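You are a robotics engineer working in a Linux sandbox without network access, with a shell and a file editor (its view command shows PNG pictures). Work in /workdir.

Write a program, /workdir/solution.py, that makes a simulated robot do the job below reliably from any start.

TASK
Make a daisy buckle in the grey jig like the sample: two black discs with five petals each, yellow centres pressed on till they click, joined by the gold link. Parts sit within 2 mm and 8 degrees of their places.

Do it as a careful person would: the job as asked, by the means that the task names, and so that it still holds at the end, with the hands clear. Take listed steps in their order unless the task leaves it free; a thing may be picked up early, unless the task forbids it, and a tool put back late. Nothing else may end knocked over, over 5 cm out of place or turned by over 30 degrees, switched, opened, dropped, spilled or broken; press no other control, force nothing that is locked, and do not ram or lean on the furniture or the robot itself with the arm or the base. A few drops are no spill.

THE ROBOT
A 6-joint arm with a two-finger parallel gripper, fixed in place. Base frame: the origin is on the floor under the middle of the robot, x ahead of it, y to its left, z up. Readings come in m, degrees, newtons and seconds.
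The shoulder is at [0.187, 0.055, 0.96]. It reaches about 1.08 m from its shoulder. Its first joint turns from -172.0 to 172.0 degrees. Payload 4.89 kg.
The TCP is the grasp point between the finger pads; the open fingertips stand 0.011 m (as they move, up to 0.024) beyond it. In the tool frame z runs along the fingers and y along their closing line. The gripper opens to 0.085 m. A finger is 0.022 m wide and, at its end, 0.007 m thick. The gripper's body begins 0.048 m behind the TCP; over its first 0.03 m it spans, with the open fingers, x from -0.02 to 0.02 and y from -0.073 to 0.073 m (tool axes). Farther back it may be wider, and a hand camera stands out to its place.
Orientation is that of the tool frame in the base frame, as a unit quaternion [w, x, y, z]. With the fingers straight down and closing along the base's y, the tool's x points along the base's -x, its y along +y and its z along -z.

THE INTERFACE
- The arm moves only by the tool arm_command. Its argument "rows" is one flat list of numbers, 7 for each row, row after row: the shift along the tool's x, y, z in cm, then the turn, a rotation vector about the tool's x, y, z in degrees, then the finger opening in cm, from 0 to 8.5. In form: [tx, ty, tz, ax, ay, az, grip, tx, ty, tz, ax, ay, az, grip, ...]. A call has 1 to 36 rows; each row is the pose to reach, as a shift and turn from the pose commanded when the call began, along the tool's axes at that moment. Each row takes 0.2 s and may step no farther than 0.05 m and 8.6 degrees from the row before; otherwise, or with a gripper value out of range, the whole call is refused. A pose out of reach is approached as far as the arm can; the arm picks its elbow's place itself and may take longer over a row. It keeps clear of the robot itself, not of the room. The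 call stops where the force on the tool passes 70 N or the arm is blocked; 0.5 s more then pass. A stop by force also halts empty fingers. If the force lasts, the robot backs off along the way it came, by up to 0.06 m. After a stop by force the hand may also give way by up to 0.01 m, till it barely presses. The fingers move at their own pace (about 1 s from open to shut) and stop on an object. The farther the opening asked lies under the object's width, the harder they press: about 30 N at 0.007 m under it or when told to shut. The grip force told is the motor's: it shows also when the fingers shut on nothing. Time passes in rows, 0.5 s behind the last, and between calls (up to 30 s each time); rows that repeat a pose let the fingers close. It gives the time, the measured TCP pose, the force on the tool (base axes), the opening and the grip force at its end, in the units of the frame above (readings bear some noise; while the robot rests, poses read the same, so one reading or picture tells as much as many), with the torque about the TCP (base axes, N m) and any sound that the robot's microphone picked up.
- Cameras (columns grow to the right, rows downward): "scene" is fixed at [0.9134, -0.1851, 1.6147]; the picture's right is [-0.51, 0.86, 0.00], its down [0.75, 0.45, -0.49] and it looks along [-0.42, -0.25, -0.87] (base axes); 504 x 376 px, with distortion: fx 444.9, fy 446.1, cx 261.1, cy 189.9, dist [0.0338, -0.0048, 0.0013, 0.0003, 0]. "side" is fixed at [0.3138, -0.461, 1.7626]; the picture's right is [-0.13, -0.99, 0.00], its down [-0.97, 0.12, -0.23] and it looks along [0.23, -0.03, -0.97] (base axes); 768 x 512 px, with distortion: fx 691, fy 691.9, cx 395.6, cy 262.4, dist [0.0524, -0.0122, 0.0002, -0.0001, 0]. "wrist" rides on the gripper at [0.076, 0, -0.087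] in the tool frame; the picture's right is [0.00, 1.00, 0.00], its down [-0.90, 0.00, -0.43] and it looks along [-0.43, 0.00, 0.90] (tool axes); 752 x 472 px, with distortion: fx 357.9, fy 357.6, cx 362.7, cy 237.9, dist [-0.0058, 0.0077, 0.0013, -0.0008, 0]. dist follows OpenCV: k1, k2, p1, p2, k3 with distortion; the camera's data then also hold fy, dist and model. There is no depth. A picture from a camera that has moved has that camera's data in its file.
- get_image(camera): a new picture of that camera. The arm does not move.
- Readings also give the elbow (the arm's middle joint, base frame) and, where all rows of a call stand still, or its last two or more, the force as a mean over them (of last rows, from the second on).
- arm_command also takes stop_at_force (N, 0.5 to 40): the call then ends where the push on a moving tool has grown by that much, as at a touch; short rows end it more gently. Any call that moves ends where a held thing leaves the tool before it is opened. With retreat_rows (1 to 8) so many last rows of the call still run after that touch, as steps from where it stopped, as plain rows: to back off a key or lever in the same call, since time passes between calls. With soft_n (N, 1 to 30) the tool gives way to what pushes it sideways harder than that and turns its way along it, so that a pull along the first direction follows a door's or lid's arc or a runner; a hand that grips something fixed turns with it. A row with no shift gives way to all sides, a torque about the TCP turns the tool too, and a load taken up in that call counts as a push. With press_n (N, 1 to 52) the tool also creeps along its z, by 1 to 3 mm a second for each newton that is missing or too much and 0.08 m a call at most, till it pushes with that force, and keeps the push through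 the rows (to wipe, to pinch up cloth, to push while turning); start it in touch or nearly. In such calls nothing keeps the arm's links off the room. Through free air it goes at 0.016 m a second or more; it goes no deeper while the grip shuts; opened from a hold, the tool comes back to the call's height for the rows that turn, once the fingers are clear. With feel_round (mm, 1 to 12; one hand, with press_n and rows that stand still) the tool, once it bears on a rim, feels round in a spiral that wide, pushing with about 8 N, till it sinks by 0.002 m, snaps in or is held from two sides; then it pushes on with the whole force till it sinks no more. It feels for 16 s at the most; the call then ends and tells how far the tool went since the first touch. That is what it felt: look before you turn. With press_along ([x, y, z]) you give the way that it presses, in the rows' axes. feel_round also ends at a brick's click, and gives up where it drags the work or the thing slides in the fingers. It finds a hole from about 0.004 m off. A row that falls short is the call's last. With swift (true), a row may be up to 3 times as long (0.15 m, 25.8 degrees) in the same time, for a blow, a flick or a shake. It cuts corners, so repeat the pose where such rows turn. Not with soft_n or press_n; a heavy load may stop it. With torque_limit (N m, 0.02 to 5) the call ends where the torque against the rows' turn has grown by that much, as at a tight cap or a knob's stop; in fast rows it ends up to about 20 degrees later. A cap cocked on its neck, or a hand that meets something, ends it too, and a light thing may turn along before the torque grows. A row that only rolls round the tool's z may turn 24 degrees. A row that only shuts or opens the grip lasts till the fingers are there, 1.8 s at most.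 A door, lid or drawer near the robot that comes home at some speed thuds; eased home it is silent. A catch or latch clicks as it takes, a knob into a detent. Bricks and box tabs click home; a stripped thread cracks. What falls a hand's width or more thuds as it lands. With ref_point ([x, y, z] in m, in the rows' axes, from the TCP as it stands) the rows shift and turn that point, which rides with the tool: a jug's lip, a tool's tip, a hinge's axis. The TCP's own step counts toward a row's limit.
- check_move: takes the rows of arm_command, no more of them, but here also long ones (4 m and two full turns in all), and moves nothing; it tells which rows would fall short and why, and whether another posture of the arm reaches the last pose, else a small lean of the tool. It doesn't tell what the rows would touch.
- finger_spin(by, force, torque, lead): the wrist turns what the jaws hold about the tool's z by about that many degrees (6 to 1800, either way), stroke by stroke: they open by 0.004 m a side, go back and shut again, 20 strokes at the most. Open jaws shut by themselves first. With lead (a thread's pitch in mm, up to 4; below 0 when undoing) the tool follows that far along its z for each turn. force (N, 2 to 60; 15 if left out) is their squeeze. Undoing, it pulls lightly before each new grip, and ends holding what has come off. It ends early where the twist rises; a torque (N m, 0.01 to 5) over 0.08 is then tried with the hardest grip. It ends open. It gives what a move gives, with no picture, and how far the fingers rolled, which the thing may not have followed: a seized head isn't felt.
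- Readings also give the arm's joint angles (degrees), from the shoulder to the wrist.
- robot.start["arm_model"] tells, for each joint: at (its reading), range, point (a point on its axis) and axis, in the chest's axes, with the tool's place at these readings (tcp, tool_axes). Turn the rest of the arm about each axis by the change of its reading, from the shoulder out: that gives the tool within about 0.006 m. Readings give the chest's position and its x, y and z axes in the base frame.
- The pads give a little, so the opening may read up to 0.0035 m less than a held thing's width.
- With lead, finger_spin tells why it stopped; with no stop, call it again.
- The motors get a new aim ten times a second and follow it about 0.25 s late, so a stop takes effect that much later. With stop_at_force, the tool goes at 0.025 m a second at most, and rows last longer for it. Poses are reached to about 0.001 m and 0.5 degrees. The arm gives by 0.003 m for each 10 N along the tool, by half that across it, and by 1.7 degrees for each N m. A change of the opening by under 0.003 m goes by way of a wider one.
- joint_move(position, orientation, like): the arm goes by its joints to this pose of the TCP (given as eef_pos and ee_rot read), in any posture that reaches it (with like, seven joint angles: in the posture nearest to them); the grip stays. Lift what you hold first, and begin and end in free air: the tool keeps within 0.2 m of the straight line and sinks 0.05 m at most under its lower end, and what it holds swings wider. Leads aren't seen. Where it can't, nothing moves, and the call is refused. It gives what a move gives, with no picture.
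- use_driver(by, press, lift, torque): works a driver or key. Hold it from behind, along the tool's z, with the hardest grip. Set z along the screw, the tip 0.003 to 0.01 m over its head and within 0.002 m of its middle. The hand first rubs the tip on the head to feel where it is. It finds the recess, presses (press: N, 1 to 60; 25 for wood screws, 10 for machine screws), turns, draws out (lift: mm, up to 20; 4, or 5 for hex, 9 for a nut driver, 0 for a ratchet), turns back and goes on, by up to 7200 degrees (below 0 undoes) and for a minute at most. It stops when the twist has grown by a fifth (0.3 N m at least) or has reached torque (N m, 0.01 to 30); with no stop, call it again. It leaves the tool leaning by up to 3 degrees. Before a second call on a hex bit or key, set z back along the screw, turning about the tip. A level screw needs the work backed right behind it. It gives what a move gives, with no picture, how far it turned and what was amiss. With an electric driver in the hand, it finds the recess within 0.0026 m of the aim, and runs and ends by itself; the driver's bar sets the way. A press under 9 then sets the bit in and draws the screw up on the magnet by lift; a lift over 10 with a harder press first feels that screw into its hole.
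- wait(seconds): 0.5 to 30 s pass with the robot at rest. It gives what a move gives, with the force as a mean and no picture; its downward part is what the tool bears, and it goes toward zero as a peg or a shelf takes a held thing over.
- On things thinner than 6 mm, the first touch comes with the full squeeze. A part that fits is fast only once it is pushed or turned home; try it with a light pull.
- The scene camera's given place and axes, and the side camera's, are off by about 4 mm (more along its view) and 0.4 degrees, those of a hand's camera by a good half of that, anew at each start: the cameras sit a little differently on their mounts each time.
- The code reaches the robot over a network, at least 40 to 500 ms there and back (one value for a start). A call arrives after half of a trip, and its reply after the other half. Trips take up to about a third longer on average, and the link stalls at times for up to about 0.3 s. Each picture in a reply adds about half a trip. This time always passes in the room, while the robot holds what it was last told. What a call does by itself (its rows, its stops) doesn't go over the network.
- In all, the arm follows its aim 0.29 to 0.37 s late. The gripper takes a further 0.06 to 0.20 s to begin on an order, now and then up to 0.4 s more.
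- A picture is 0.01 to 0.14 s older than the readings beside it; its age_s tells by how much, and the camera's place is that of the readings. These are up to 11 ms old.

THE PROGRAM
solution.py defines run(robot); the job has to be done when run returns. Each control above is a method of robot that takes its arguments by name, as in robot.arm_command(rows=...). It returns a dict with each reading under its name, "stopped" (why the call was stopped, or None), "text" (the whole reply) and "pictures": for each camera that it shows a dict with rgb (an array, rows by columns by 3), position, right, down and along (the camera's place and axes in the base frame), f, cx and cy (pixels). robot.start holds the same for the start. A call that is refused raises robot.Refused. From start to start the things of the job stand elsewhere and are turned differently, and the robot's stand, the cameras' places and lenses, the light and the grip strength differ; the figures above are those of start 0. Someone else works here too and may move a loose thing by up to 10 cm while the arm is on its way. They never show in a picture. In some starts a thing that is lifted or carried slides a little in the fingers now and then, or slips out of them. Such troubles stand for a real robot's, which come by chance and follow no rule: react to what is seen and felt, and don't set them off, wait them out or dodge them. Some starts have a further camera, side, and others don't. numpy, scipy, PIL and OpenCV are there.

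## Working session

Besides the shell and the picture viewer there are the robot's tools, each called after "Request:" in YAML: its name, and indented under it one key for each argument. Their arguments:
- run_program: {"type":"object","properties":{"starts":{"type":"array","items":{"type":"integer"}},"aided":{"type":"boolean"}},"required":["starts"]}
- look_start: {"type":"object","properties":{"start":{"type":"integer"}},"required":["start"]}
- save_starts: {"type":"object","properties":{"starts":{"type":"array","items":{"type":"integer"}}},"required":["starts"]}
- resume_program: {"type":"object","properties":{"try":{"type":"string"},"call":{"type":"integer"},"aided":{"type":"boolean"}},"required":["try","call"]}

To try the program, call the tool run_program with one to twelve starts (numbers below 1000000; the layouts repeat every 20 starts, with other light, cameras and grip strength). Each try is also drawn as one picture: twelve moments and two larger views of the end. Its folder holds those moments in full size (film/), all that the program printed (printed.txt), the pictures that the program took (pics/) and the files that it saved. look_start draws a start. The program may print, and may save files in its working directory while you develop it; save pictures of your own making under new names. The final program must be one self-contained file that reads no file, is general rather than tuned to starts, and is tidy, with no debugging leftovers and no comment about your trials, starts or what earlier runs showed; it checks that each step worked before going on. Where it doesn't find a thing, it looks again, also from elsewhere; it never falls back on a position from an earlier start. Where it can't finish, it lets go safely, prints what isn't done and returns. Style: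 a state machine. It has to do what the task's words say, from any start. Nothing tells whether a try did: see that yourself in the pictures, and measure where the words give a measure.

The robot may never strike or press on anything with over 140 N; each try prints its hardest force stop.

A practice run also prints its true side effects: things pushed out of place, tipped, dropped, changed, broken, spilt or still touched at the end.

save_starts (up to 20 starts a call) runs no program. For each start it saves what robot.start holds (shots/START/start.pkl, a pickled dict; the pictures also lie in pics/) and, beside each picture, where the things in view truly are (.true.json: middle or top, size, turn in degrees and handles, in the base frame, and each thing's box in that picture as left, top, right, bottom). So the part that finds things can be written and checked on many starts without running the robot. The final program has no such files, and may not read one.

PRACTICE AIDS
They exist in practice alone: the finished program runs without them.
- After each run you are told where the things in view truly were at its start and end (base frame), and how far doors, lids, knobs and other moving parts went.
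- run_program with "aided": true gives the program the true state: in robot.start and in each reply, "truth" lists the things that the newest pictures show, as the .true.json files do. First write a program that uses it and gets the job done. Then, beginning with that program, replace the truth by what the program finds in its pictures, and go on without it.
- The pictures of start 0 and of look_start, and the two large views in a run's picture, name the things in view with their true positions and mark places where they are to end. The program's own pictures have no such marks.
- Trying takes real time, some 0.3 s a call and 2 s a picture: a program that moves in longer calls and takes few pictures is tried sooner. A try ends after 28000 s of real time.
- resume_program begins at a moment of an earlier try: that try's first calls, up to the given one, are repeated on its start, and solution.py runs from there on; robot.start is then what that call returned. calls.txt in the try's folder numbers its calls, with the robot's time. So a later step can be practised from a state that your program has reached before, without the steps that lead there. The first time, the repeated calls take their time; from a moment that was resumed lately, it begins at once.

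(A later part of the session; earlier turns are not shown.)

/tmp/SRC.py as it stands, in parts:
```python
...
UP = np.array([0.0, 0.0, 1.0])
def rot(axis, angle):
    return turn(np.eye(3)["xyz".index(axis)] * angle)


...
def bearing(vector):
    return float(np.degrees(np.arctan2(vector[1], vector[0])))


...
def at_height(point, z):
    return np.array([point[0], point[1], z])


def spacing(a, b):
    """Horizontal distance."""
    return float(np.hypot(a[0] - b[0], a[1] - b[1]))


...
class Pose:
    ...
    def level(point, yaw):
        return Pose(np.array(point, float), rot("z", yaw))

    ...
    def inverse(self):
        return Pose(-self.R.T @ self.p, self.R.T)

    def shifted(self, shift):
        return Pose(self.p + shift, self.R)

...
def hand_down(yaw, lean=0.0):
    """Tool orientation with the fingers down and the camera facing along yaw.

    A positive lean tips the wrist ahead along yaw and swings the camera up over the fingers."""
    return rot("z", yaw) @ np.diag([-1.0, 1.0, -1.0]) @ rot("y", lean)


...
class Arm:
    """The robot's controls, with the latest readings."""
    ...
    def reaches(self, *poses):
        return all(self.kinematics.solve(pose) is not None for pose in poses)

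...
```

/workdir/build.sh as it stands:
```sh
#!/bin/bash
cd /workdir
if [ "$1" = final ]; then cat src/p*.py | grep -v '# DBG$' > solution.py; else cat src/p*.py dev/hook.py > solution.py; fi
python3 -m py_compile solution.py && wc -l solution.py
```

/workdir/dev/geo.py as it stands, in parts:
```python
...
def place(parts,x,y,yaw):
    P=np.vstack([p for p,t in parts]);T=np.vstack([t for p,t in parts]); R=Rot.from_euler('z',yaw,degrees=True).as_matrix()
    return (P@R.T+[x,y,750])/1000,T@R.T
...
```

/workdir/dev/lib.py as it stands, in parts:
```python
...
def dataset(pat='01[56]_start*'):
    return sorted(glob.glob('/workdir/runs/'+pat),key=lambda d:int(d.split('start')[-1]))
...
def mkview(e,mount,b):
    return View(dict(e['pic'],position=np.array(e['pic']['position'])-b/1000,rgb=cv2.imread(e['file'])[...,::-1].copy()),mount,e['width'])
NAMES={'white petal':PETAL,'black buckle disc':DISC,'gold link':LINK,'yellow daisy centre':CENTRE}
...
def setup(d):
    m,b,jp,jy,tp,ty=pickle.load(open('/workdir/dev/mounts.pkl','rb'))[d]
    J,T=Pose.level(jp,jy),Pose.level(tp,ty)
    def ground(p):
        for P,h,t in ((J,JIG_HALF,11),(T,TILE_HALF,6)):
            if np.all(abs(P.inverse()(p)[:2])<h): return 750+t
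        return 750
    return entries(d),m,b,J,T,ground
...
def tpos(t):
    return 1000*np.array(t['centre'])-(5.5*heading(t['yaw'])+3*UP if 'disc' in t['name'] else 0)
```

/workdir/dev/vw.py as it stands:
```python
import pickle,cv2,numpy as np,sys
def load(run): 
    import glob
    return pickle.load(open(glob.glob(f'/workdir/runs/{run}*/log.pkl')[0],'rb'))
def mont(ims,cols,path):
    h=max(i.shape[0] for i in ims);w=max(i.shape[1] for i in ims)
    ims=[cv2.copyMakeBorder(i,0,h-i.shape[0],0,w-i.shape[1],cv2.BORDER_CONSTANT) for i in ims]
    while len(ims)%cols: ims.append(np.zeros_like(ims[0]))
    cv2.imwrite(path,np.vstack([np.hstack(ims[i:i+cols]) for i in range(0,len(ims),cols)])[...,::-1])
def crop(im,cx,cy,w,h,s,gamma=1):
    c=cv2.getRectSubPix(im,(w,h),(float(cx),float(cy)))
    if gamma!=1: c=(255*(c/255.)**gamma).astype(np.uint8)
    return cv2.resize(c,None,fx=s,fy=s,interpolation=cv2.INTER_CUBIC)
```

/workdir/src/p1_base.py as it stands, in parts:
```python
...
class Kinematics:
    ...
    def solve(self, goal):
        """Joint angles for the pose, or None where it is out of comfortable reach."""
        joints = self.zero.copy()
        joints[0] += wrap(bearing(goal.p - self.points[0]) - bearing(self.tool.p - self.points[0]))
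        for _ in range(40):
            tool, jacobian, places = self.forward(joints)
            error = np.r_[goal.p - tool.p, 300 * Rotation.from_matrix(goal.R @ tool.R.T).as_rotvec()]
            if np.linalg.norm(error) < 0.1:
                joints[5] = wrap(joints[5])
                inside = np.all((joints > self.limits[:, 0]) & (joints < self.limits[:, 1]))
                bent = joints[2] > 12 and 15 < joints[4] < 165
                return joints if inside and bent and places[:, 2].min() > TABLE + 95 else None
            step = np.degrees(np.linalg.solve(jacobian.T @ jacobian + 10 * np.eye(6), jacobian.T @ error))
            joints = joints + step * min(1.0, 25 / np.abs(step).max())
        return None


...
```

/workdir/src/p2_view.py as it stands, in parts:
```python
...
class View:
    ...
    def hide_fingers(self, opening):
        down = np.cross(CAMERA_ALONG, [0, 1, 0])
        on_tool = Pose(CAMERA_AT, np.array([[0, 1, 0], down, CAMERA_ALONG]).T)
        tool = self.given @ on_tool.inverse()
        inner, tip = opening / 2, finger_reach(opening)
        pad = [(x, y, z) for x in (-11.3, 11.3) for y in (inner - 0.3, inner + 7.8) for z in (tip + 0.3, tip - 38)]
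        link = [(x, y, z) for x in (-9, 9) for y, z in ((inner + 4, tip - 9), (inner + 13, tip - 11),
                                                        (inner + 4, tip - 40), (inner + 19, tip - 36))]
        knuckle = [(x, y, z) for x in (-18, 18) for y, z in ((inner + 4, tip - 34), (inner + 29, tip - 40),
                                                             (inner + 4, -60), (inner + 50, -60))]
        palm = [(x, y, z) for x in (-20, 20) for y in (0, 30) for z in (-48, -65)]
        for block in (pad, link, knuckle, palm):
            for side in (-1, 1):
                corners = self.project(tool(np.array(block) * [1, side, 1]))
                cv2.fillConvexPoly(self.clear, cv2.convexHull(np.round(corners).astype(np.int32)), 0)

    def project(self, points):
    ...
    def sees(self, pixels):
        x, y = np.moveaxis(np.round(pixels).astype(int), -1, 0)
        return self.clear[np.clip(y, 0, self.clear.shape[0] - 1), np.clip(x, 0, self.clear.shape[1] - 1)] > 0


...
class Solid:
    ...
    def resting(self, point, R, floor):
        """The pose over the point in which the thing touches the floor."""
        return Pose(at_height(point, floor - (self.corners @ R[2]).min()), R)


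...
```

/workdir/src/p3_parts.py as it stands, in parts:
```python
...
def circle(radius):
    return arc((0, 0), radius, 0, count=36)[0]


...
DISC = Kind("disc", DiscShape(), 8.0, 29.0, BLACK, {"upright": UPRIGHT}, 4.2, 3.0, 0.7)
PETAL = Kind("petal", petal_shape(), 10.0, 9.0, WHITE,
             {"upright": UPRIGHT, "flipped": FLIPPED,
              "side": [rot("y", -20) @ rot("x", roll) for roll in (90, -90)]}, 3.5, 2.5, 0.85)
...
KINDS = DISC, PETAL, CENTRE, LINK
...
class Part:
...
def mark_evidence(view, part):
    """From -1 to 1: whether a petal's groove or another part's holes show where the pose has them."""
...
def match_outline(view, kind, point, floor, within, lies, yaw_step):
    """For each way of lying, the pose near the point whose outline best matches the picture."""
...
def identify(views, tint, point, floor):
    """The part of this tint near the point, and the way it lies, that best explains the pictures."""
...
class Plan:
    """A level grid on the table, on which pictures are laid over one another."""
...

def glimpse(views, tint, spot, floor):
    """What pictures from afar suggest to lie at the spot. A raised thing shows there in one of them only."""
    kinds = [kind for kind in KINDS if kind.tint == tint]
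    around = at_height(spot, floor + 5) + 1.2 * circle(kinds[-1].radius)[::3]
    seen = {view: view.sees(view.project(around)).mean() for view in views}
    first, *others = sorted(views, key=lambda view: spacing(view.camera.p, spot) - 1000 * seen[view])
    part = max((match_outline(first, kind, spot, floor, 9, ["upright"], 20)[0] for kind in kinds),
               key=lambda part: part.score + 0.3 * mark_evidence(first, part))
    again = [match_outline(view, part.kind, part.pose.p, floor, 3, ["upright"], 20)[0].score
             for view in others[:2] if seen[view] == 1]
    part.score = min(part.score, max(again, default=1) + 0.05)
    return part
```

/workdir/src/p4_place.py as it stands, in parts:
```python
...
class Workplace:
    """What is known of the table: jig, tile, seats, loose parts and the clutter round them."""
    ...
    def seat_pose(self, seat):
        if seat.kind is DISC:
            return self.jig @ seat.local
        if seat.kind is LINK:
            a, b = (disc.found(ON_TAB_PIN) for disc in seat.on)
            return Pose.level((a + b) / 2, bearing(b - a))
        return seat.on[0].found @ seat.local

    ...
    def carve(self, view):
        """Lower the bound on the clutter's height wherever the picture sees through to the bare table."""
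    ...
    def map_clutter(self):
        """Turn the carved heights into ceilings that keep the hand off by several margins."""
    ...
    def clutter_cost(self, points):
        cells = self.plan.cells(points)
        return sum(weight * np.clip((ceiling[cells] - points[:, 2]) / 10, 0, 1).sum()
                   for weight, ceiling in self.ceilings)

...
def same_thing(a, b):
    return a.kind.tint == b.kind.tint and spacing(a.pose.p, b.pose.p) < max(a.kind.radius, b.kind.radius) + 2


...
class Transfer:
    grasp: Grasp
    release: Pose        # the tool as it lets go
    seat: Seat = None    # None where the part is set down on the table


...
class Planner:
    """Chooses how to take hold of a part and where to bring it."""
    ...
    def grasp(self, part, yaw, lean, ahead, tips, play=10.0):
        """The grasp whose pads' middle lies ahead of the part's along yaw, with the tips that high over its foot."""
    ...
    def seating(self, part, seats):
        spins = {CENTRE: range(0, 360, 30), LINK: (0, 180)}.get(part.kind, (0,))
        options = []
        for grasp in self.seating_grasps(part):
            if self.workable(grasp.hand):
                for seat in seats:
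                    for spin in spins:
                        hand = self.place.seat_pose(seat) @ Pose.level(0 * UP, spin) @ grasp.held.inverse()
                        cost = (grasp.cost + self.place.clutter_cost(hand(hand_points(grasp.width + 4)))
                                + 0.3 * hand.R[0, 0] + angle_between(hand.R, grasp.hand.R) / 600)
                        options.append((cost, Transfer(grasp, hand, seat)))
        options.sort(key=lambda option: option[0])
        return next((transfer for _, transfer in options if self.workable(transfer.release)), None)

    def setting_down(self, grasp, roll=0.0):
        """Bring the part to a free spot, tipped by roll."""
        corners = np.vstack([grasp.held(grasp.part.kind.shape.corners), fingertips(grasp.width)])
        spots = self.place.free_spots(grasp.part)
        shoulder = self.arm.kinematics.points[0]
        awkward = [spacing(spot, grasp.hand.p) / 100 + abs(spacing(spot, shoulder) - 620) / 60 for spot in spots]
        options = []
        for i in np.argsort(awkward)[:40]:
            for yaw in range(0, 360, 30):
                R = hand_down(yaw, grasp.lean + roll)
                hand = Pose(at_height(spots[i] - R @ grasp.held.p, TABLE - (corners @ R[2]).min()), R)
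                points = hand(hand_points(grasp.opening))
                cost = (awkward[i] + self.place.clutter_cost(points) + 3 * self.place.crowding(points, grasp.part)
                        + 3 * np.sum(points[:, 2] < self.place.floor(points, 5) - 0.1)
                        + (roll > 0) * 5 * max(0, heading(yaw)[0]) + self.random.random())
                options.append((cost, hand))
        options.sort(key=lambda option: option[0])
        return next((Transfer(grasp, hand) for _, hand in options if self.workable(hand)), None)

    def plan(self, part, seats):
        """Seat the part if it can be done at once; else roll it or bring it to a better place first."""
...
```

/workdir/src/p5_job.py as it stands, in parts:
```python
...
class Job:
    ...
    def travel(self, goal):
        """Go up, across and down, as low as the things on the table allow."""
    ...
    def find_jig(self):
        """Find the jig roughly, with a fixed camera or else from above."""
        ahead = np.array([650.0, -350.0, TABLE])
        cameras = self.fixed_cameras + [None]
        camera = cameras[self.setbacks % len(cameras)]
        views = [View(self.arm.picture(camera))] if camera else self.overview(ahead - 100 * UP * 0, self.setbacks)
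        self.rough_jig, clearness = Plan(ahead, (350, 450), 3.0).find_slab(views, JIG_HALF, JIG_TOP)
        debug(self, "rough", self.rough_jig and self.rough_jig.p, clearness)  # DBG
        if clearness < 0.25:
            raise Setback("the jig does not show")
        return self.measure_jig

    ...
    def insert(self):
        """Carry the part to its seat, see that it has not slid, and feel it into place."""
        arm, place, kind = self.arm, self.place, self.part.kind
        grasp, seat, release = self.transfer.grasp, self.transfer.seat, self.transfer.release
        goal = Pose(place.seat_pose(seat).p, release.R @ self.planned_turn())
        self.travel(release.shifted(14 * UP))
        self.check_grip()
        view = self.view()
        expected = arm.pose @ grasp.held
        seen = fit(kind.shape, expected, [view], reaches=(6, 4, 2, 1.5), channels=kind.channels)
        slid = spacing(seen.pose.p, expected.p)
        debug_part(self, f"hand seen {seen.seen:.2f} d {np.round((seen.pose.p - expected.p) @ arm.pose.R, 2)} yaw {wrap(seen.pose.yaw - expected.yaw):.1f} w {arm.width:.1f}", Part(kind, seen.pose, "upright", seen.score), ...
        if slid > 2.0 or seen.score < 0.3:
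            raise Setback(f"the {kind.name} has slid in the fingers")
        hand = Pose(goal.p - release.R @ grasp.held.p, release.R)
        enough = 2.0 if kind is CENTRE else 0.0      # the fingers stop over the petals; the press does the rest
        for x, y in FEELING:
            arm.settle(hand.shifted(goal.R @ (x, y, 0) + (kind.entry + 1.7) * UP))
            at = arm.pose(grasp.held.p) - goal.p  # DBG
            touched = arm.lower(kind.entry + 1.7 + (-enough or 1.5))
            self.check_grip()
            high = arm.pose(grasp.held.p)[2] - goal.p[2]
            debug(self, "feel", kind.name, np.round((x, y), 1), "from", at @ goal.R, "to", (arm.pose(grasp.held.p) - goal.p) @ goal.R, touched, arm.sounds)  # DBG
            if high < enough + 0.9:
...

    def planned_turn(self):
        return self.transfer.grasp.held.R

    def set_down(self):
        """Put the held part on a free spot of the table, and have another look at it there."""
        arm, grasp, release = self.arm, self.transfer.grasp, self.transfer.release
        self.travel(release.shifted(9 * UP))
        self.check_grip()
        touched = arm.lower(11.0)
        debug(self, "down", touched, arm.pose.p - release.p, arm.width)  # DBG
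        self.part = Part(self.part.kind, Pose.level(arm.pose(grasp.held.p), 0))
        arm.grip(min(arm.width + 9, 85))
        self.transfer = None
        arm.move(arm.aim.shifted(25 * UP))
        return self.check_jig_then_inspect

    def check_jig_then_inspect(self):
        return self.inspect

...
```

View /workdir/v/a.png

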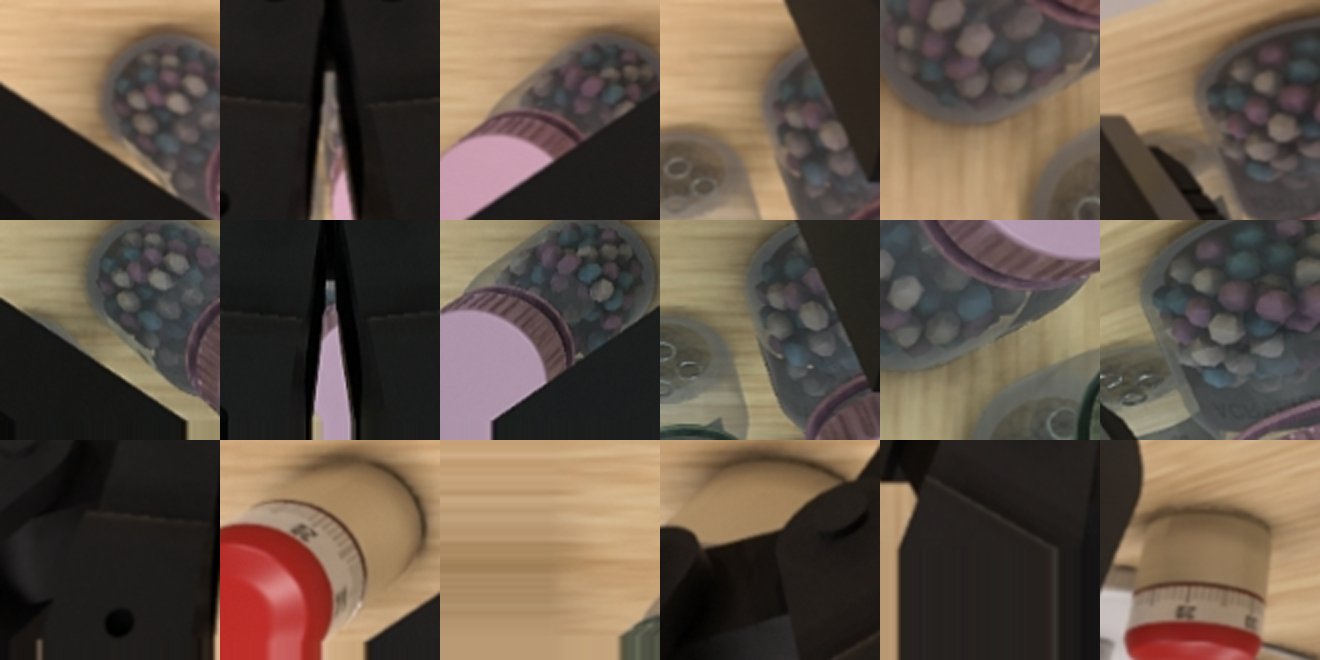

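```bash
cd /workdir; python3 - <<'E'
s=open('src/p2_view.py').read()
s=s.replace("(inner + 4, tip - 9)","(inner, tip - 9)").replace("(inner + 4, tip - 40)","(inner, tip - 40)").replace("(inner + 4, tip - 34)","(inner - 1, tip - 34)").replace("(inner + 4, -60)","(inner - 1, -60)")
open('src/p2_view.py','w').write(s)
s=open('src/p3_parts.py').read()
a=s.index('def glimpse(')
s=s[:a]+'''def glimpse(views, tint, spot, floor):
    """What the nearest of some pictures from afar suggests to lie at the spot."""
    kinds = [kind for kind in KINDS if kind.tint == tint]
    around = at_height(spot, floor + 5) + 1.2 * circle(kinds[-1].radius)[::3]
    view = min(views, key=lambda view: spacing(view.camera.p, spot) - 1000 * view.sees(view.project(around)).mean())
    return max((match_outline(view, kind, spot, floor, 9, ["upright"], 20)[0] for kind in kinds),
               key=lambda part: part.score + 0.3 * mark_evidence(view, part))
'''
open('src/p3_parts.py','w').write(s)
s=open('src/p4_place.py').read()
s=s.replace('''    release: Pose        # the tool as it lets go
    seat: Seat = None    # None where the part is set down on the table
''','''    target: Pose         # the part as it is let go
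    seat: Seat = None    # None where the part is set down on the table

    @property
    def release(self):
        return self.target @ self.grasp.held.inverse()
''')
s=s.replace('''                        hand = self.place.seat_pose(seat) @ Pose.level(0 * UP, spin) @ grasp.held.inverse()
''','''                        transfer = Transfer(grasp, self.place.seat_pose(seat) @ Pose.level(0 * UP, spin), seat)
                        hand = transfer.release
''').replace("options.append((cost, Transfer(grasp, hand, seat)))","options.append((cost, transfer))")
s=s.replace("Transfer(grasp, hand) for _, hand","Transfer(grasp, hand @ grasp.held) for _, hand")
open('src/p4_place.py','w').write(s)
s=open('src/p5_job.py').read()
s=s.replace('''        grasp, seat, release = self.transfer.grasp, self.transfer.seat, self.transfer.release
        goal = Pose(place.seat_pose(seat).p, release.R @ self.planned_turn())
        self.travel(release.shifted(14 * UP))
''','''        grasp, seat, goal = self.transfer.grasp, self.transfer.seat, self.transfer.target
        self.travel(self.transfer.release.shifted(14 * UP))
''').replace("arm, place, kind = self.arm, self.place, self.part.kind\n        grasp","arm, kind = self.arm, self.part.kind\n        grasp")
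s=s.replace("        hand = Pose(goal.p - release.R @ grasp.held.p, release.R)\n","        hand = self.transfer.release\n")
s=s.replace('''    def planned_turn(self):
        return self.transfer.grasp.held.R

''','').replace('''        return self.check_jig_then_inspect

    def check_jig_then_inspect(self):
''','').replace("ahead - 100 * UP * 0","ahead")
open('src/p5_job.py','w').write(s)
E
cat > /tmp/g.py <<'E'
import sys; sys.path.insert(0,'/workdir/dev')
from lib import *
class Rb: pass
for d in dataset():
    L,m,b,J,T,ground=setup(d); V=[mkview(e,m,b) for e in L if e['name'] in('survey','jig')]
    r=Rb(); r.start=pickle.load(open(f"/workdir/shots/{d.split('start')[-1]}/start.pkl",'rb')); r.start.setdefault('stopped',None); A=Arm(r)
    W=Workplace(J,T); P=Plan(J.p+[-25,70,0],(200,470),1.5)
    parts=[]
    for e in L:
        if e['name']!='inspect': continue
        q=identify([mkview(e,m,b)],NAMES[e['t']['name']].tint,tpos(e['t']),W.floor)
        if q.score<0.5 or any(same_thing(q,o) for o in parts): continue
        if q.lie=='upright' and q.score<q.kind.plain-0.08: q.lie='leaning'
        parts.append(q)
    W.loose=list(parts)
    for v in V: W.carve(v)
    W.map_clutter(); PL=Planner(A,W); out=[]; t0=time.time()
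    for k in KINDS:
        for q in [q for q in parts if q.kind is k]:
            W.loose.remove(q)
            for it in range(5):
                seats=[s for s in W.seats if s.kind is k and not s.filled]
                if not seats: break
                try: tr=PL.plan(q,seats)
                except Setback as e: out.append(f'FAIL {k.name} {q.lie}'); break
                g=tr.grasp
                if tr.seat:
                    tr.seat.filled=True; tr.seat.found=tr.target
                    if g.cost>2.5 or g.lean: out.append(f'{k.name[0]} c{g.cost:.1f} l{g.lean}')
                    break
                lean=round(tr.release.tilt-180)
                out.append(f'[{k.name[0]} {q.lie} c{g.cost:.1f} l{g.lean} w{g.width:.0f} ->{(tr.target.p-J.p)[:2].round()} y{bearing(-tr.release.R[:,0]):.0f} t{180-tr.release.tilt:.0f}]')
                if q.lie=='flipped' and abs(lean)>60:
                    top=tr.target.R[:,2]; R=rot('z',bearing(top)+(90 if k is PETAL else 0))@k.rests['side'][0]
                    q=Part(k,k.shape.resting(tr.target.p,R,750),'side')
                elif q.lie in('side','flipped') and abs(lean)<60: q=Part(k,tr.target,q.lie)
                else: q=Part(k,k.shape.resting(tr.target.p,rot('z',tr.target.yaw),750))
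        if k is DISC:
            for s in W.discs:
                if not s.filled: s.filled=True; s.found=W.seat_pose(s)
            W.map_clutter()
    print(d[-7:],len(parts),f'r{spacing(J.p,(60,0)):.0f} {time.time()-t0:.0f}s',*out)
E
python3 /tmp/g.py
```

```text
_start2 15 r732 6s [p leaning c2.3 l-12 w12 ->[-136.  -24.] y-120 t12] p c2.9 l0 [p leaning c3.4 l-24 w12 ->[  8. 376.] y60 t24]
_start3 15 r706 28s [p flipped c0.0 l0 w12 ->[-104.   -8.] y-120 t0] [p flipped c0.0 l0 w12 ->[-104.   -8.] y30 t0] [p flipped c0.0 l0 w12 ->[-104.   -8.] y-90 t0] [p flipped c0.0 l0 w12 ->[-104.   -8.] y150 t0] [p flipped c0.0 l0 w12 ->[-104.   -8.] y-150 t0] [p upright c3.7 l-12 w18 ->[  8. 376.] y120 t12]
_start5 15 r748 16s [p side c4.9 l0 w10 ->[-104.   72.] y-90 t0] [p side c0.0 l0 w10 ->[-104.   72.] y60 t0] [p side c0.0 l0 w10 ->[-104.   72.] y30 t0] [p side c0.0 l0 w10 ->[-104.   72.] y-120 t0] [p side c0.0 l0 w10 ->[-104.   72.] y150 t0]
_start6 15 r636 7s [p leaning c1.6 l-12 w12 ->[  8. 392.] y60 t12] [c upright c2.8 l-24 w13 ->[-152. -136.] y-30 t24] c c5.1 l0
_start7 15 r877 4s d c4.2 l-15 p c0.7 l-7 p c0.7 l-7
_start8 14 r802 23s [c flipped c0.1 l0 w13 ->[-120.   72.] y-30 t0] [c flipped c0.0 l0 w13 ->[-136.   72.] y-120 t0] [c flipped c0.0 l0 w13 ->[-152.   72.] y60 t0] [c flipped c0.0 l0 w13 ->[-152.   72.] y-60 t0] [c flipped c0.0 l0 w13 ->[-152.   72.] y180 t0]
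_start9 14 r877 14s [d upright c2.4 l-24 w58 ->[-72. 424.] y-120 t24] p c2.3 l-7 p c0.7 l-7 p c3.8 l7 [p leaning c5.1 l0 w12 ->[-72. 376.] y30 t0] p c0.7 l-7 [c upright c1.2 l-12 w13 ->[-136.   72.] y-30 t12]
start11 15 r736 47s [p leaning c4.6 l-12 w12 ->[-136.  -40.] y-30 t12] [p upright c1.2 l-12 w12 ->[ -8. 376.] y-0 t12] [p upright c4.0 l-12 w18 ->[  8. 376.] y180 t12] [p upright c2.0 l0 w18 ->[  8. 392.] y-0 t0] [p upright c2.0 l0 w18 ->[  8. 408.] y-0 t0] [p upright c2.0 l0 w18 ->[  8. 408.] y-0 t0] [p upright c2.0 l0 w18 ->[  8. 392.] y-0 t0] [c side c0.6 l0 w12 ->[-136.  -40.] y-150 t0] [c side c0.0 l0 w12 ->[-136.  -40.] y-60 t0] [c side c0.0 l0 w13 ->[-136.  -40.] y-30 t0] [c side c0.0 l0 w13 ->[-136.  -40.] y90 t0] [c side c0.0 l0 w13 ->[-136.  -40.] y30 t0]
start13 14 r747 59s p c15.7 l7 p c21.7 l-7 [p upright c3.8 l-12 w12 ->[-88. 376.] y120 t12] [p flipped c0.0 l0 w12 ->[-88. 376.] y150 t0] [p flipped c0.0 l0 w12 ->[-88. 376.] y-90 t0] [p flipped c0.0 l0 w12 ->[-88. 376.] y120 t0] [p flipped c0.0 l0 w12 ->[-88. 376.] y-150 t0] [p flipped c0.0 l0 w12 ->[-88. 376.] y30 t0] [p side c2.0 l0 w18 ->[-88. 376.] y-90 t0] [p side c0.0 l0 w10 ->[-88. 376.] y-30 t0] [p side c0.0 l0 w10 ->[-88. 376.] y120 t0] [p side c0.0 l0 w10 ->[-88. 376.] y180 t0] [p side c0.0 l0 w10 ->[-88. 376.] y90 t0] [c side c0.1 l0 w13 ->[-152.  -56.] y0 t0] [c side c0.0 l0 w13 ->[-152.  -56.] y150 t0] [c side c0.0 l0 w13 ->[-152.  -56.] y180 t0] [c side c0.0 l0 w13 ->[-152.  -56.] y-60 t0] [c side c0.0 l0 w13 ->[-152.  -56.] y-120 t0]
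start14 15 r789 24s [p upright c2.0 l0 w18 ->[-104.   72.] y-120 t0] [p leaning c5.1 l0 w12 ->[-104.   72.] y-30 t0] [p side c2.0 l0 w18 ->[-104.   72.] y60 t0] [p side c0.0 l0 w10 ->[-104.   72.] y-30 t0] [p side c0.0 l0 w10 ->[-104.   72.] y60 t0] [p side c0.0 l0 w10 ->[-104.   72.] y-150 t0] [p side c0.0 l0 w10 ->[-104.   72.] y-150 t0]
start15 15 r839 25s d c4.2 l-15 [p side c3.6 l-12 w18 ->[-120.    8.] y-90 t12] [p side c0.2 l0 w10 ->[-136.    8.] y-90 t0] [p side c0.0 l0 w10 ->[-136.    8.] y-150 t0] [p side c0.1 l0 w10 ->[-136.    8.] y-90 t0] [p side c0.0 l0 w10 ->[-136.    8.] y-150 t0]
start16 15 r732 26s [p upright c21.0 l-24 w12 ->[  8. 376.] y30 t24] [c side c0.5 l0 w12 ->[  8. 376.] y30 t0] [c side c0.0 l0 w12 ->[  8. 376.] y60 t0] [c side c0.0 l0 w12 ->[  8. 376.] y30 t0] [c side c0.0 l0 w12 ->[  8. 376.] y30 t0] [c side c0.0 l0 w12 ->[  8. 376.] y30 t0]
start18 15 r627 65s [p upright c4.9 l-12 w18 ->[-56. 392.] y120 t12] [p upright c2.0 l0 w18 ->[-40. 424.] y-30 t0] [p side c2.4 l0 w18 ->[-56. 392.] y0 t0] [p side c0.0 l0 w10 ->[-56. 392.] y120 t0] [p side c0.0 l0 w10 ->[-56. 392.] y-0 t0] [p side c0.0 l0 w10 ->[-40. 424.] y-30 t0] [p side c0.0 l0 w10 ->[-40. 424.] y150 t0] [p side c1.6 l-12 w10 ->[-56. 392.] y30 t12] [p side c0.0 l0 w10 ->[-56. 392.] y-30 t0] [p side c0.0 l0 w10 ->[-56. 392.] y150 t0] [p side c0.0 l0 w10 ->[-56. 392.] y30 t0] [p side c0.0 l0 w10 ->[-56. 392.] y-0 t0] p c2.0 l-7 [c upright c2.2 l-12 w13 ->[-88. -56.] y-150 t12] c c3.5 l0
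start19 3 r706 1s
```

```bash
cd /workdir; sed -i 's/places\[:, 2\].min() > TABLE + 95/places[:5, 2].min() > TABLE + 85/' src/p1_base.py; python3 /tmp/g.py
```

```text
_start2 15 r732 7s [p leaning c2.3 l-12 w12 ->[-136.  -24.] y-120 t12] p c2.9 l0 [p leaning c3.4 l-24 w12 ->[  8. 376.] y60 t24]
_start3 15 r706 9s [p flipped c0.0 l0 w18 ->[-120.   -8.] y-150 t65] [p side c0.0 l0 w18 ->[-120.  -24.] y-150 t65] [p upright c3.7 l-12 w18 ->[  8. 376.] y-30 t12]
_start5 15 r748 7s [p side c4.9 l0 w10 ->[-104.   72.] y-90 t0] [p side c0.0 l0 w18 ->[-120.   56.] y-150 t65]
_start6 15 r636 10s [p leaning c1.6 l-12 w12 ->[  8. 392.] y60 t12] [c upright c2.8 l-24 w13 ->[-152. -136.] y-30 t24] c c5.1 l0
_start7 15 r877 4s d c4.2 l-15 p c0.7 l-7 p c0.7 l-7
_start8 14 r802 5s [c flipped c0.1 l0 w13 ->[-120.   72.] y-30 t0] [c flipped c0.0 l0 w13 ->[-136.   72.] y180 t65] [c side c1.7 l0 w13 ->[-120.   72.] y-120 t65]
_start9 14 r877 12s [d upright c2.4 l-24 w58 ->[-72. 424.] y-120 t24] p c2.3 l-7 p c0.7 l-7 p c3.8 l7 [p leaning c5.1 l0 w12 ->[-72. 376.] y30 t0] p c0.7 l-7 [c upright c1.2 l-12 w13 ->[-136.   72.] y-30 t12]
start11 15 r736 18s [p leaning c4.6 l-12 w12 ->[-136.  -40.] y-30 t12] [p upright c1.2 l-12 w12 ->[ -8. 376.] y-0 t12] [p upright c4.0 l-12 w18 ->[  8. 376.] y180 t12] [p upright c2.0 l0 w18 ->[  8. 392.] y-0 t0] [p upright c2.0 l0 w18 ->[  8. 408.] y-0 t0] [p upright c2.0 l0 w18 ->[  8. 408.] y-0 t0] [p upright c2.0 l0 w18 ->[  8. 392.] y-0 t0] [c side c0.6 l0 w12 ->[-136.  -40.] y-150 t0] [c side c1.8 l0 w13 ->[-152.  -56.] y-150 t65]
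start13 14 r747 10s p c15.7 l7 p c21.7 l-7 [p upright c3.8 l-12 w12 ->[-88. 376.] y120 t12] [p flipped c0.0 l0 w18 ->[-104.  376.] y90 t65] [p side c0.0 l0 w18 ->[-88. 376.] y-120 t65] [p side c0.0 l0 w18 ->[-88. 392.] y-90 t65] [c side c0.1 l0 w13 ->[-152.  -56.] y30 t0] [c side c1.7 l0 w13 ->[-152.  -56.] y-120 t65]
start14 15 r789 9s [p upright c2.0 l0 w18 ->[-104.   72.] y-120 t0] [p leaning c5.1 l0 w12 ->[-104.   72.] y-30 t0] [p side c0.0 l0 w18 ->[-104.   72.] y-150 t65]
start15 15 r839 7s d c4.2 l-15 [p side c3.6 l-12 w18 ->[-120.    8.] y-90 t12] [p side c0.0 l0 w18 ->[-136.    8.] y-150 t65]
start16 15 r732 14s [p upright c21.0 l-24 w12 ->[  8. 376.] y30 t24] [c side c0.5 l0 w12 ->[  8. 376.] y30 t0] [c side c2.2 l0 w13 ->[  8. 392.] y-120 t65]
start18 15 r627 17s [p upright c4.9 l-12 w18 ->[-56. 392.] y120 t12] [p upright c2.0 l0 w18 ->[-40. 424.] y-30 t0] [p side c6.3 l0 w18 ->[-56. 392.] y-90 t65] [p upright c2.0 l0 w18 ->[-56. 392.] y150 t0] [p side c1.6 l-12 w10 ->[-72. 376.] y90 t12] [p side c0.0 l0 w18 ->[-72. 376.] y90 t65] p c2.0 l-7 [c upright c2.2 l-12 w13 ->[-88. -56.] y-120 t12] c c3.5 l0
start19 3 r706 1s
```

```bash
cd /workdir; cat > /tmp/h.py <<'E'
import sys; sys.path.insert(0,'/workdir/dev')
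from lib import *
class Rb: pass
for s in (11,18,7):
    d=[x for x in dataset() if x.endswith(f'start{s}')][0]
    L,m,b,J,T,ground=setup(d)
    r=Rb(); r.start=pickle.load(open(f"/workdir/shots/{s}/start.pkl",'rb')); r.start.setdefault('stopped',None); A=Arm(r)
    for p in (J.p+[0,43,40],J.p+[0,-60,40],J.p+[8,376,30],J.p+[-130,200,30]):
        t=time.time()
        print(s,p,''.join('#' if A.reaches(Pose(p,hand_down(y))) else '.' for y in range(-180,180,5)),round((time.time()-t)/72*1000,1))
E
python3 /tmp/h.py
```

```text
11 [ 635.29 -416.86  790.  ] ##############################################################...####### 6.0
11 [ 635.29 -519.86  790.  ] ############################################################....######## 6.1
11 [643.29 -83.86 780.  ] ###################################################################...## 6.2
11 [ 505.29 -259.86  780.  ] ##############################################################...####### 6.1
18 [ 535.01 -366.85  790.  ] #############################################################...######## 7.4
18 [ 535.01 -469.85  790.  ] ############################################################...######### 7.5
18 [543.01 -33.85 780.  ] ###################################################################...## 7.6
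18 [ 405.01 -209.85  780.  ] #############################################################...######## 7.5
7 [ 734.93 -517.06  790.  ] ##############################################################...####### 8.4
7 [ 734.93 -620.06  790.  ] #############################################################...######## 9.5
7 [ 742.93 -184.06  780.  ] ##################################################################...### 8.4
7 [ 604.93 -360.06  780.  ] ##############################################################...####### 8.0
```

```bash
cd /workdir; python3 - <<'E'
s=open('src/p4_place.py').read()
s=s.replace('''        awkward = [spacing(spot, grasp.hand.p) / 100 + abs(spacing(spot, shoulder) - 620) / 60 for spot in spots]
''','''        awkward = [spacing(spot, grasp.hand.p) / 100 + abs(spacing(spot, shoulder) - 620) / 60
                   + self.place.clutter_cost(spot + circle(70) + 60 * UP) for spot in spots]
''')
open('src/p4_place.py','w').write(s)
E
./build.sh
```

```text
1448 solution.py
```

Request:
run_program:
  starts: [40,21]

```text
start 40: the program ran to its end; ended at 1519 s after 1070 calls; force stops 0; side effects: bead jar was pushed out of place; findings jar was pushed out of place; rinse glass was pushed out of place; picture: runs/017_start40/film.png
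truly, at the start (base frame, m): black buckle disc middle [0.539, -0.584, 0.757], turned -16.0 degrees; white petal middle [0.517, -0.172, 0.761], turned 140.0 degrees; white petal middle [0.498, -0.246, 0.761], turned 128.0 degrees; white petal middle [0.505, -0.294, 0.761], turned 32.0 degrees; white petal middle [0.48, -0.4, 0.755], turned -38.0 degrees; white petal middle [0.549, -0.145, 0.761], turned 14.0 degrees; black buckle disc middle [0.636, -0.62, 0.757], turned -90.0 degrees; white petal middle [0.554, -0.192, 0.761], turned 10.0 degrees; white petal middle [0.585, -0.268, 0.761], turned 90.0 degrees; white petal middle [0.554, -0.378, 0.755], turned 41.0 degrees; white petal middle [0.695, -0.182, 0.755], turned 151.0 degrees; white petal middle [0.694, -0.229, 0.755], turned 90.0 degrees; gold link middle [0.477, -0.482, 0.754], turned 128.0 degrees; yellow daisy centre middle [0.707, -0.264, 0.756], turned 98.0 degrees; yellow daisy centre middle [0.628, -0.349, 0.756], turned -2.0 degrees; petal tile middle [0.558, -0.216, 0.753], turned -81.0 degrees
truly, at the end (base frame, m): black buckle disc middle [0.635, -0.497, 0.765], turned 88.0 degrees; white petal middle [0.618, -0.507, 0.769], turned -164.0 degrees; white petal middle [0.625, -0.489, 0.769], turned 124.0 degrees; white petal middle [0.624, -0.43, 0.769], turned -127.0 degrees; white petal middle [0.65, -0.508, 0.769], turned -20.0 degrees; white petal middle [0.633, -0.52, 0.769], turned -89.0 degrees; black buckle disc middle [0.635, -0.422, 0.765], turned -91.0 degrees; white petal middle [0.644, -0.43, 0.769], turned -56.0 degrees; white petal middle [0.635, -0.399, 0.769], turned 89.0 degrees; white petal middle [0.651, -0.412, 0.769], turned 18.0 degrees; white petal middle [0.619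, -0.412, 0.769], turned 163.0 degrees; white petal middle [0.644, -0.489, 0.769], turned 52.0 degrees; gold link middle [0.477, -0.482, 0.754], turned 128.0 degrees; yellow daisy centre middle [0.635, -0.417, 0.773], turned 97.0 degrees; yellow daisy centre middle [0.634, -0.503, 0.773], turned 12.0 degrees; bead jar lid middle [0.776, -0.307, 0.816], turned 29.0 degrees
truly, parts that move: dial turns from 0 (shut) to 355 (open) degrees: 0 at the start, 0 to 0.1 on the way, 0.1 at the end
0.81/0.9/0 p:0.65/0.6/0 p:0.74/0.2/3 p:0.82/0.5/3 c:0.83/0.2/0 c:0.77/0.2/0
[240] STATE survey
[247] loose [('c', 0.56, 106, 259), ('c', 0.54, 136, 209), ('c', 0.53, 150, 282), ('p', 0.45, 144, 144), ('p', 0.4, 153, 210), ('d', 0.36, 133, 266)]
  seats d:0.69/0.5/0 d:0.78/0.7/0 p:0.82/0.3/1 p:0.75/0.3/1 p:0.87/0.5/1 p:0.83/0.7/1 p:0.56/0.4/2 p:0.76/0.8/2 p:0.83/0.9/1 p:0.64/0.5/0 p:0.71/0.2/3 p:0.84/0.5/3 c:0.82/0.2/0 c:0.74/0.2/0
[248] stray petal upright 0.41 [12.58 -6.9  16.  ] yaw -80 mark -1.0
[249] inspect petal flipped 0.46 [ 3.57  1.71 15.9 ] yaw 22 mark 0.0
[249] STATE survey
[256] loose [('c', 0.62, -163, -16), ('p', 0.53, -38, -40), ('c', 0.52, 145, 192), ('c', 0.49, 143, 284), ('d', 0.45, 135, 156), ('p', 0.45, 152, 132), ('p', 0.44, -14, 77), ('c', 0.44, 107, 259), ('p', 0.42, -5, 1)]
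  seats d:0.74/0.5/1 d:0.83/0.8/0 p:0.86/0.3/2 p:0.88/0.2/1 p:0.86/0.4/2 p:0.84/0.7/1 p:0.56/0.4/2 p:0.79/0.7/2 p:0.85/0.9/1 p:0.64/0.6/0 p:0.59/0.4/1 p:0.83/0.5/3 c:0.84/0.2/0 c:0.75/0.1/0
[257] stray petal upright 0.41 [12.26  5.   16.  ] yaw 100 mark -1.0
[257] stray petal upright 0.41 [34.98 34.04 16.  ] yaw -120 mark -1.0
[258] inspect petal side 0.41 [13.45 -5.97 16.04] yaw -88 mark 0.0
[259] inspect petal side 0.52 [37.04 47.17 16.04] yaw -90 mark 0.0
[261] again petal leaning 0.24 [37.68 42.9  15.9 ] yaw 116 mark 0.0
[261] again petal leaning 0.24 [37.68 42.9  15.9 ] yaw 116 mark 0.0
[261] again petal leaning 0.24 [37.68 42.9  15.9 ] yaw 116 mark 0.0
[261] STATE survey
[268] loose [('c', 0.6, 143, 190), ('c', 0.57, -154, -27), ('c', 0.48, 147, 285), ('p', 0.46, -36, 34), ('c', 0.45, 122, 228), ('c', 0.44, 106, 258), ('d', 0.41, 133, 151), ('p', 0.35, 182, 170)]
  seats d:0.70/0.4/1 d:0.80/0.9/0 p:0.80/0.3/3 p:0.80/0.3/1 p:0.88/0.5/2 p:0.83/0.7/1 p:0.58/0.4/2 p:0.83/0.8/2 p:0.86/1.0/2 p:0.68/0.7/1 p:0.66/0.2/3 p:0.84/0.5/3 c:0.86/0.2/0 c:0.71/0.2/0
[269] stray petal upright 0.42 [35.92 34.96 16.  ] yaw 100 mark -1.0
[269] stray petal upright 0.40 [12.57 -7.85 16.  ] yaw -60 mark -1.0
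[270] inspect petal side 0.54 [37.04 43.08 16.04] yaw -90 mark 0.0
[272] again petal leaning 0.26 [37.68 43.14 15.9 ] yaw -110 mark 0.0
[272] again petal leaning 0.26 [37.68 43.14 15.9 ] yaw -110 mark 0.0
[272] again petal leaning 0.26 [37.68 43.14 15.9 ] yaw -110 mark 0.0
[272] travel at 65
[273] inspect petal side 0.54 [ 1.51  1.89 16.04] yaw -3 mark 0.0
[273] STATE finish
[273] STATE report
Not done: 1 x link
END setbacks 1 transfers 16 pictures 273 sounds ['snap', 'snap']

start 21: the program ran to its end; ended at 790 s after 609 calls; force stops 0; side effects: none; picture: runs/017_start21/film.png
truly, at the start (base frame, m): black buckle disc middle [0.521, -0.636, 0.757], turned -180.0 degrees; white petal middle [0.594, -0.089, 0.755], turned -107.0 degrees; white petal middle [0.471, -0.172, 0.755], turned -157.0 degrees; white petal middle [0.473, -0.27, 0.755], turned 84.0 degrees; white petal middle [0.479, -0.436, 0.755], turned 15.0 degrees; white petal middle [0.639, -0.106, 0.755], turned 146.0 degrees; black buckle disc middle [0.62, -0.62, 0.757], turned -78.0 degrees; white petal middle [0.599, -0.226, 0.761], turned 8.0 degrees; white petal middle [0.604, -0.274, 0.761], turned 19.0 degrees; white petal middle [0.608, -0.322, 0.761], turned 16.0 degrees; white petal middle [0.665, -0.176, 0.761], turned -151.0 degrees; white petal middle [0.651, -0.221, 0.761], turned 9.0 degrees; gold link middle [0.525, -0.514, 0.754], turned 96.0 degrees; yellow daisy centre middle [0.701, -0.257, 0.756], turned -168.0 degrees; yellow daisy centre middle [0.707, -0.471, 0.756], turned 19.0 degrees
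truly, at the end (base frame, m): black buckle disc middle [0.635, -0.497, 0.765], turned 90.0 degrees; white petal middle [0.651, -0.508, 0.769], turned -18.0 degrees; white petal middle [0.646, -0.43, 0.769], turned -55.0 degrees; white petal middle [0.636, -0.4, 0.769], turned 90.0 degrees; white petal middle [0.645, -0.489, 0.769], turned 52.0 degrees; white petal middle [0.652, -0.411, 0.769], turned 17.0 degrees; black buckle disc middle [0.636, -0.422, 0.765], turned -90.0 degrees; white petal middle [0.619, -0.508, 0.77], turned -161.0 degrees; white petal middle [0.635, -0.519, 0.769], turned -90.0 degrees; white petal middle [0.62, -0.411, 0.769], turned 161.0 degrees; white petal middle [0.626, -0.43, 0.769], turned -128.0 degrees; white petal middle [0.626, -0.489, 0.769], turned 126.0 degrees; gold link middle [0.525, -0.514, 0.754], turned 96.0 degrees; yellow daisy centre middle [0.636, -0.416, 0.773], turned -166.0 degrees; yellow daisy centre middle [0.707, -0.471, 0.756], turned 19.0 degrees; dial middle [0.762, -0.648, 0.798], turned to 1.0 degrees (shut 0.0, open 355.0)
truly, parts that move: dial turns from 0 (shut) to 355 (open) degrees: 0 at the start, 0 to 3 on the way, 1 at the end
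0.   0. ]
[94] hand seen 0.50 d [-0.33  0.36  0.  ] yaw -4.0 w 12.4 centre upright 0.86 [ 1.48 43.63 37.2 ] yaw -4 mark 0.0
[94] feel centre [0 0] from [-0.76 -0.51  7.1 ] to [-0.46 -0.61  1.9 ] False []
  seats d:0.63/1.1/0 d:0.77/0.9/1 p:0.68/0.8/2 p:0.78/0.6/2 p:0.68/0.1/2 p:0.92/0.4/2 p:0.76/0.3/1 p!!:0.66/0.4/9 p:0.68/0.9/0 p:0.63/0.4/3 p:0.76/1.2/3 p:0.83/0.8/4 c:0.81/0.4/0 p:0.91/0.6/0
[96] STATE press
[96] press -0.30 [-1.7  1.8 12.8] None ['snap']
  seats d:0.66/1.0/1 d:0.74/0.7/0 p:0.71/0.9/3 p:0.70/0.6/5 p:0.65/0.2/2 p:0.94/0.4/2 p:0.75/0.3/1 p!!:0.69/0.5/9 p:0.69/0.8/1 p:0.63/0.5/2 p:0.77/1.2/3 p:0.84/0.9/4 c:0.77/0.2/0 p!!:0.00/0.0/0
[98] travel at 65
[99] inspect petal upright 0.51 [ 113.28 -192.4     5.  ] yaw 76 mark 1.0
[100] again petal side 0.27 [ 113.75 -194.54    5.04] yaw 41 mark 0.6
[100] again petal side 0.27 [ 113.75 -194.54    5.04] yaw 41 mark 0.0
[100] STATE survey
Setback: a move was the held thing left the tool; the commanded pose is now the measured one
[100] STATE recover
Setback: a pose is out of reach
[100] STATE recover
Setback: a pose is out of reach
[100] STATE recover
Setback: a pose is out of reach
[100] STATE recover
Setback: a pose is out of reach
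[100] STATE recover
Setback: a pose is out of reach
[100] STATE recover
Setback: a pose is out of reach
[100] STATE recover
Setback: a pose is out of reach
[100] STATE recover
Setback: a pose is out of reach
[100] STATE recover
Setback: a pose is out of reach
[100] STATE recover
Setback: a pose is out of reach
[100] STATE recover
Setback: a pose is out of reach
[100] STATE recover
Setback: a pose is out of reach
[100] STATE recover
Setback: a pose is out of reach
[100] STATE recover
Setback: a pose is out of reach
[100] STATE recover
Setback: a pose is out of reach
[100] STATE recover
Setback: a pose is out of reach
[100] STATE recover
Setback: a pose is out of reach
[100] STATE recover
Setback: a pose is out of reach
[100] STATE recover
Setback: a pose is out of reach
[100] STATE recover
Setback: a pose is out of reach
[100] STATE recover
Setback: a pose is out of reach
[100] STATE recover
Setback: a pose is out of reach
[100] STATE recover
Setback: a pose is out of reach
[100] STATE recover
Setback: a pose is out of reach
[100] STATE finish
Setback: a pose is out of reach
[100] STATE finish
Setback: a pose is out of reach
[100] STATE finish
Setback: a pose is out of reach
Not done: 1 x petal, 1 x centre, 1 x link
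END setbacks 29 transfers 14 pictures 100 sounds ['snap']
```

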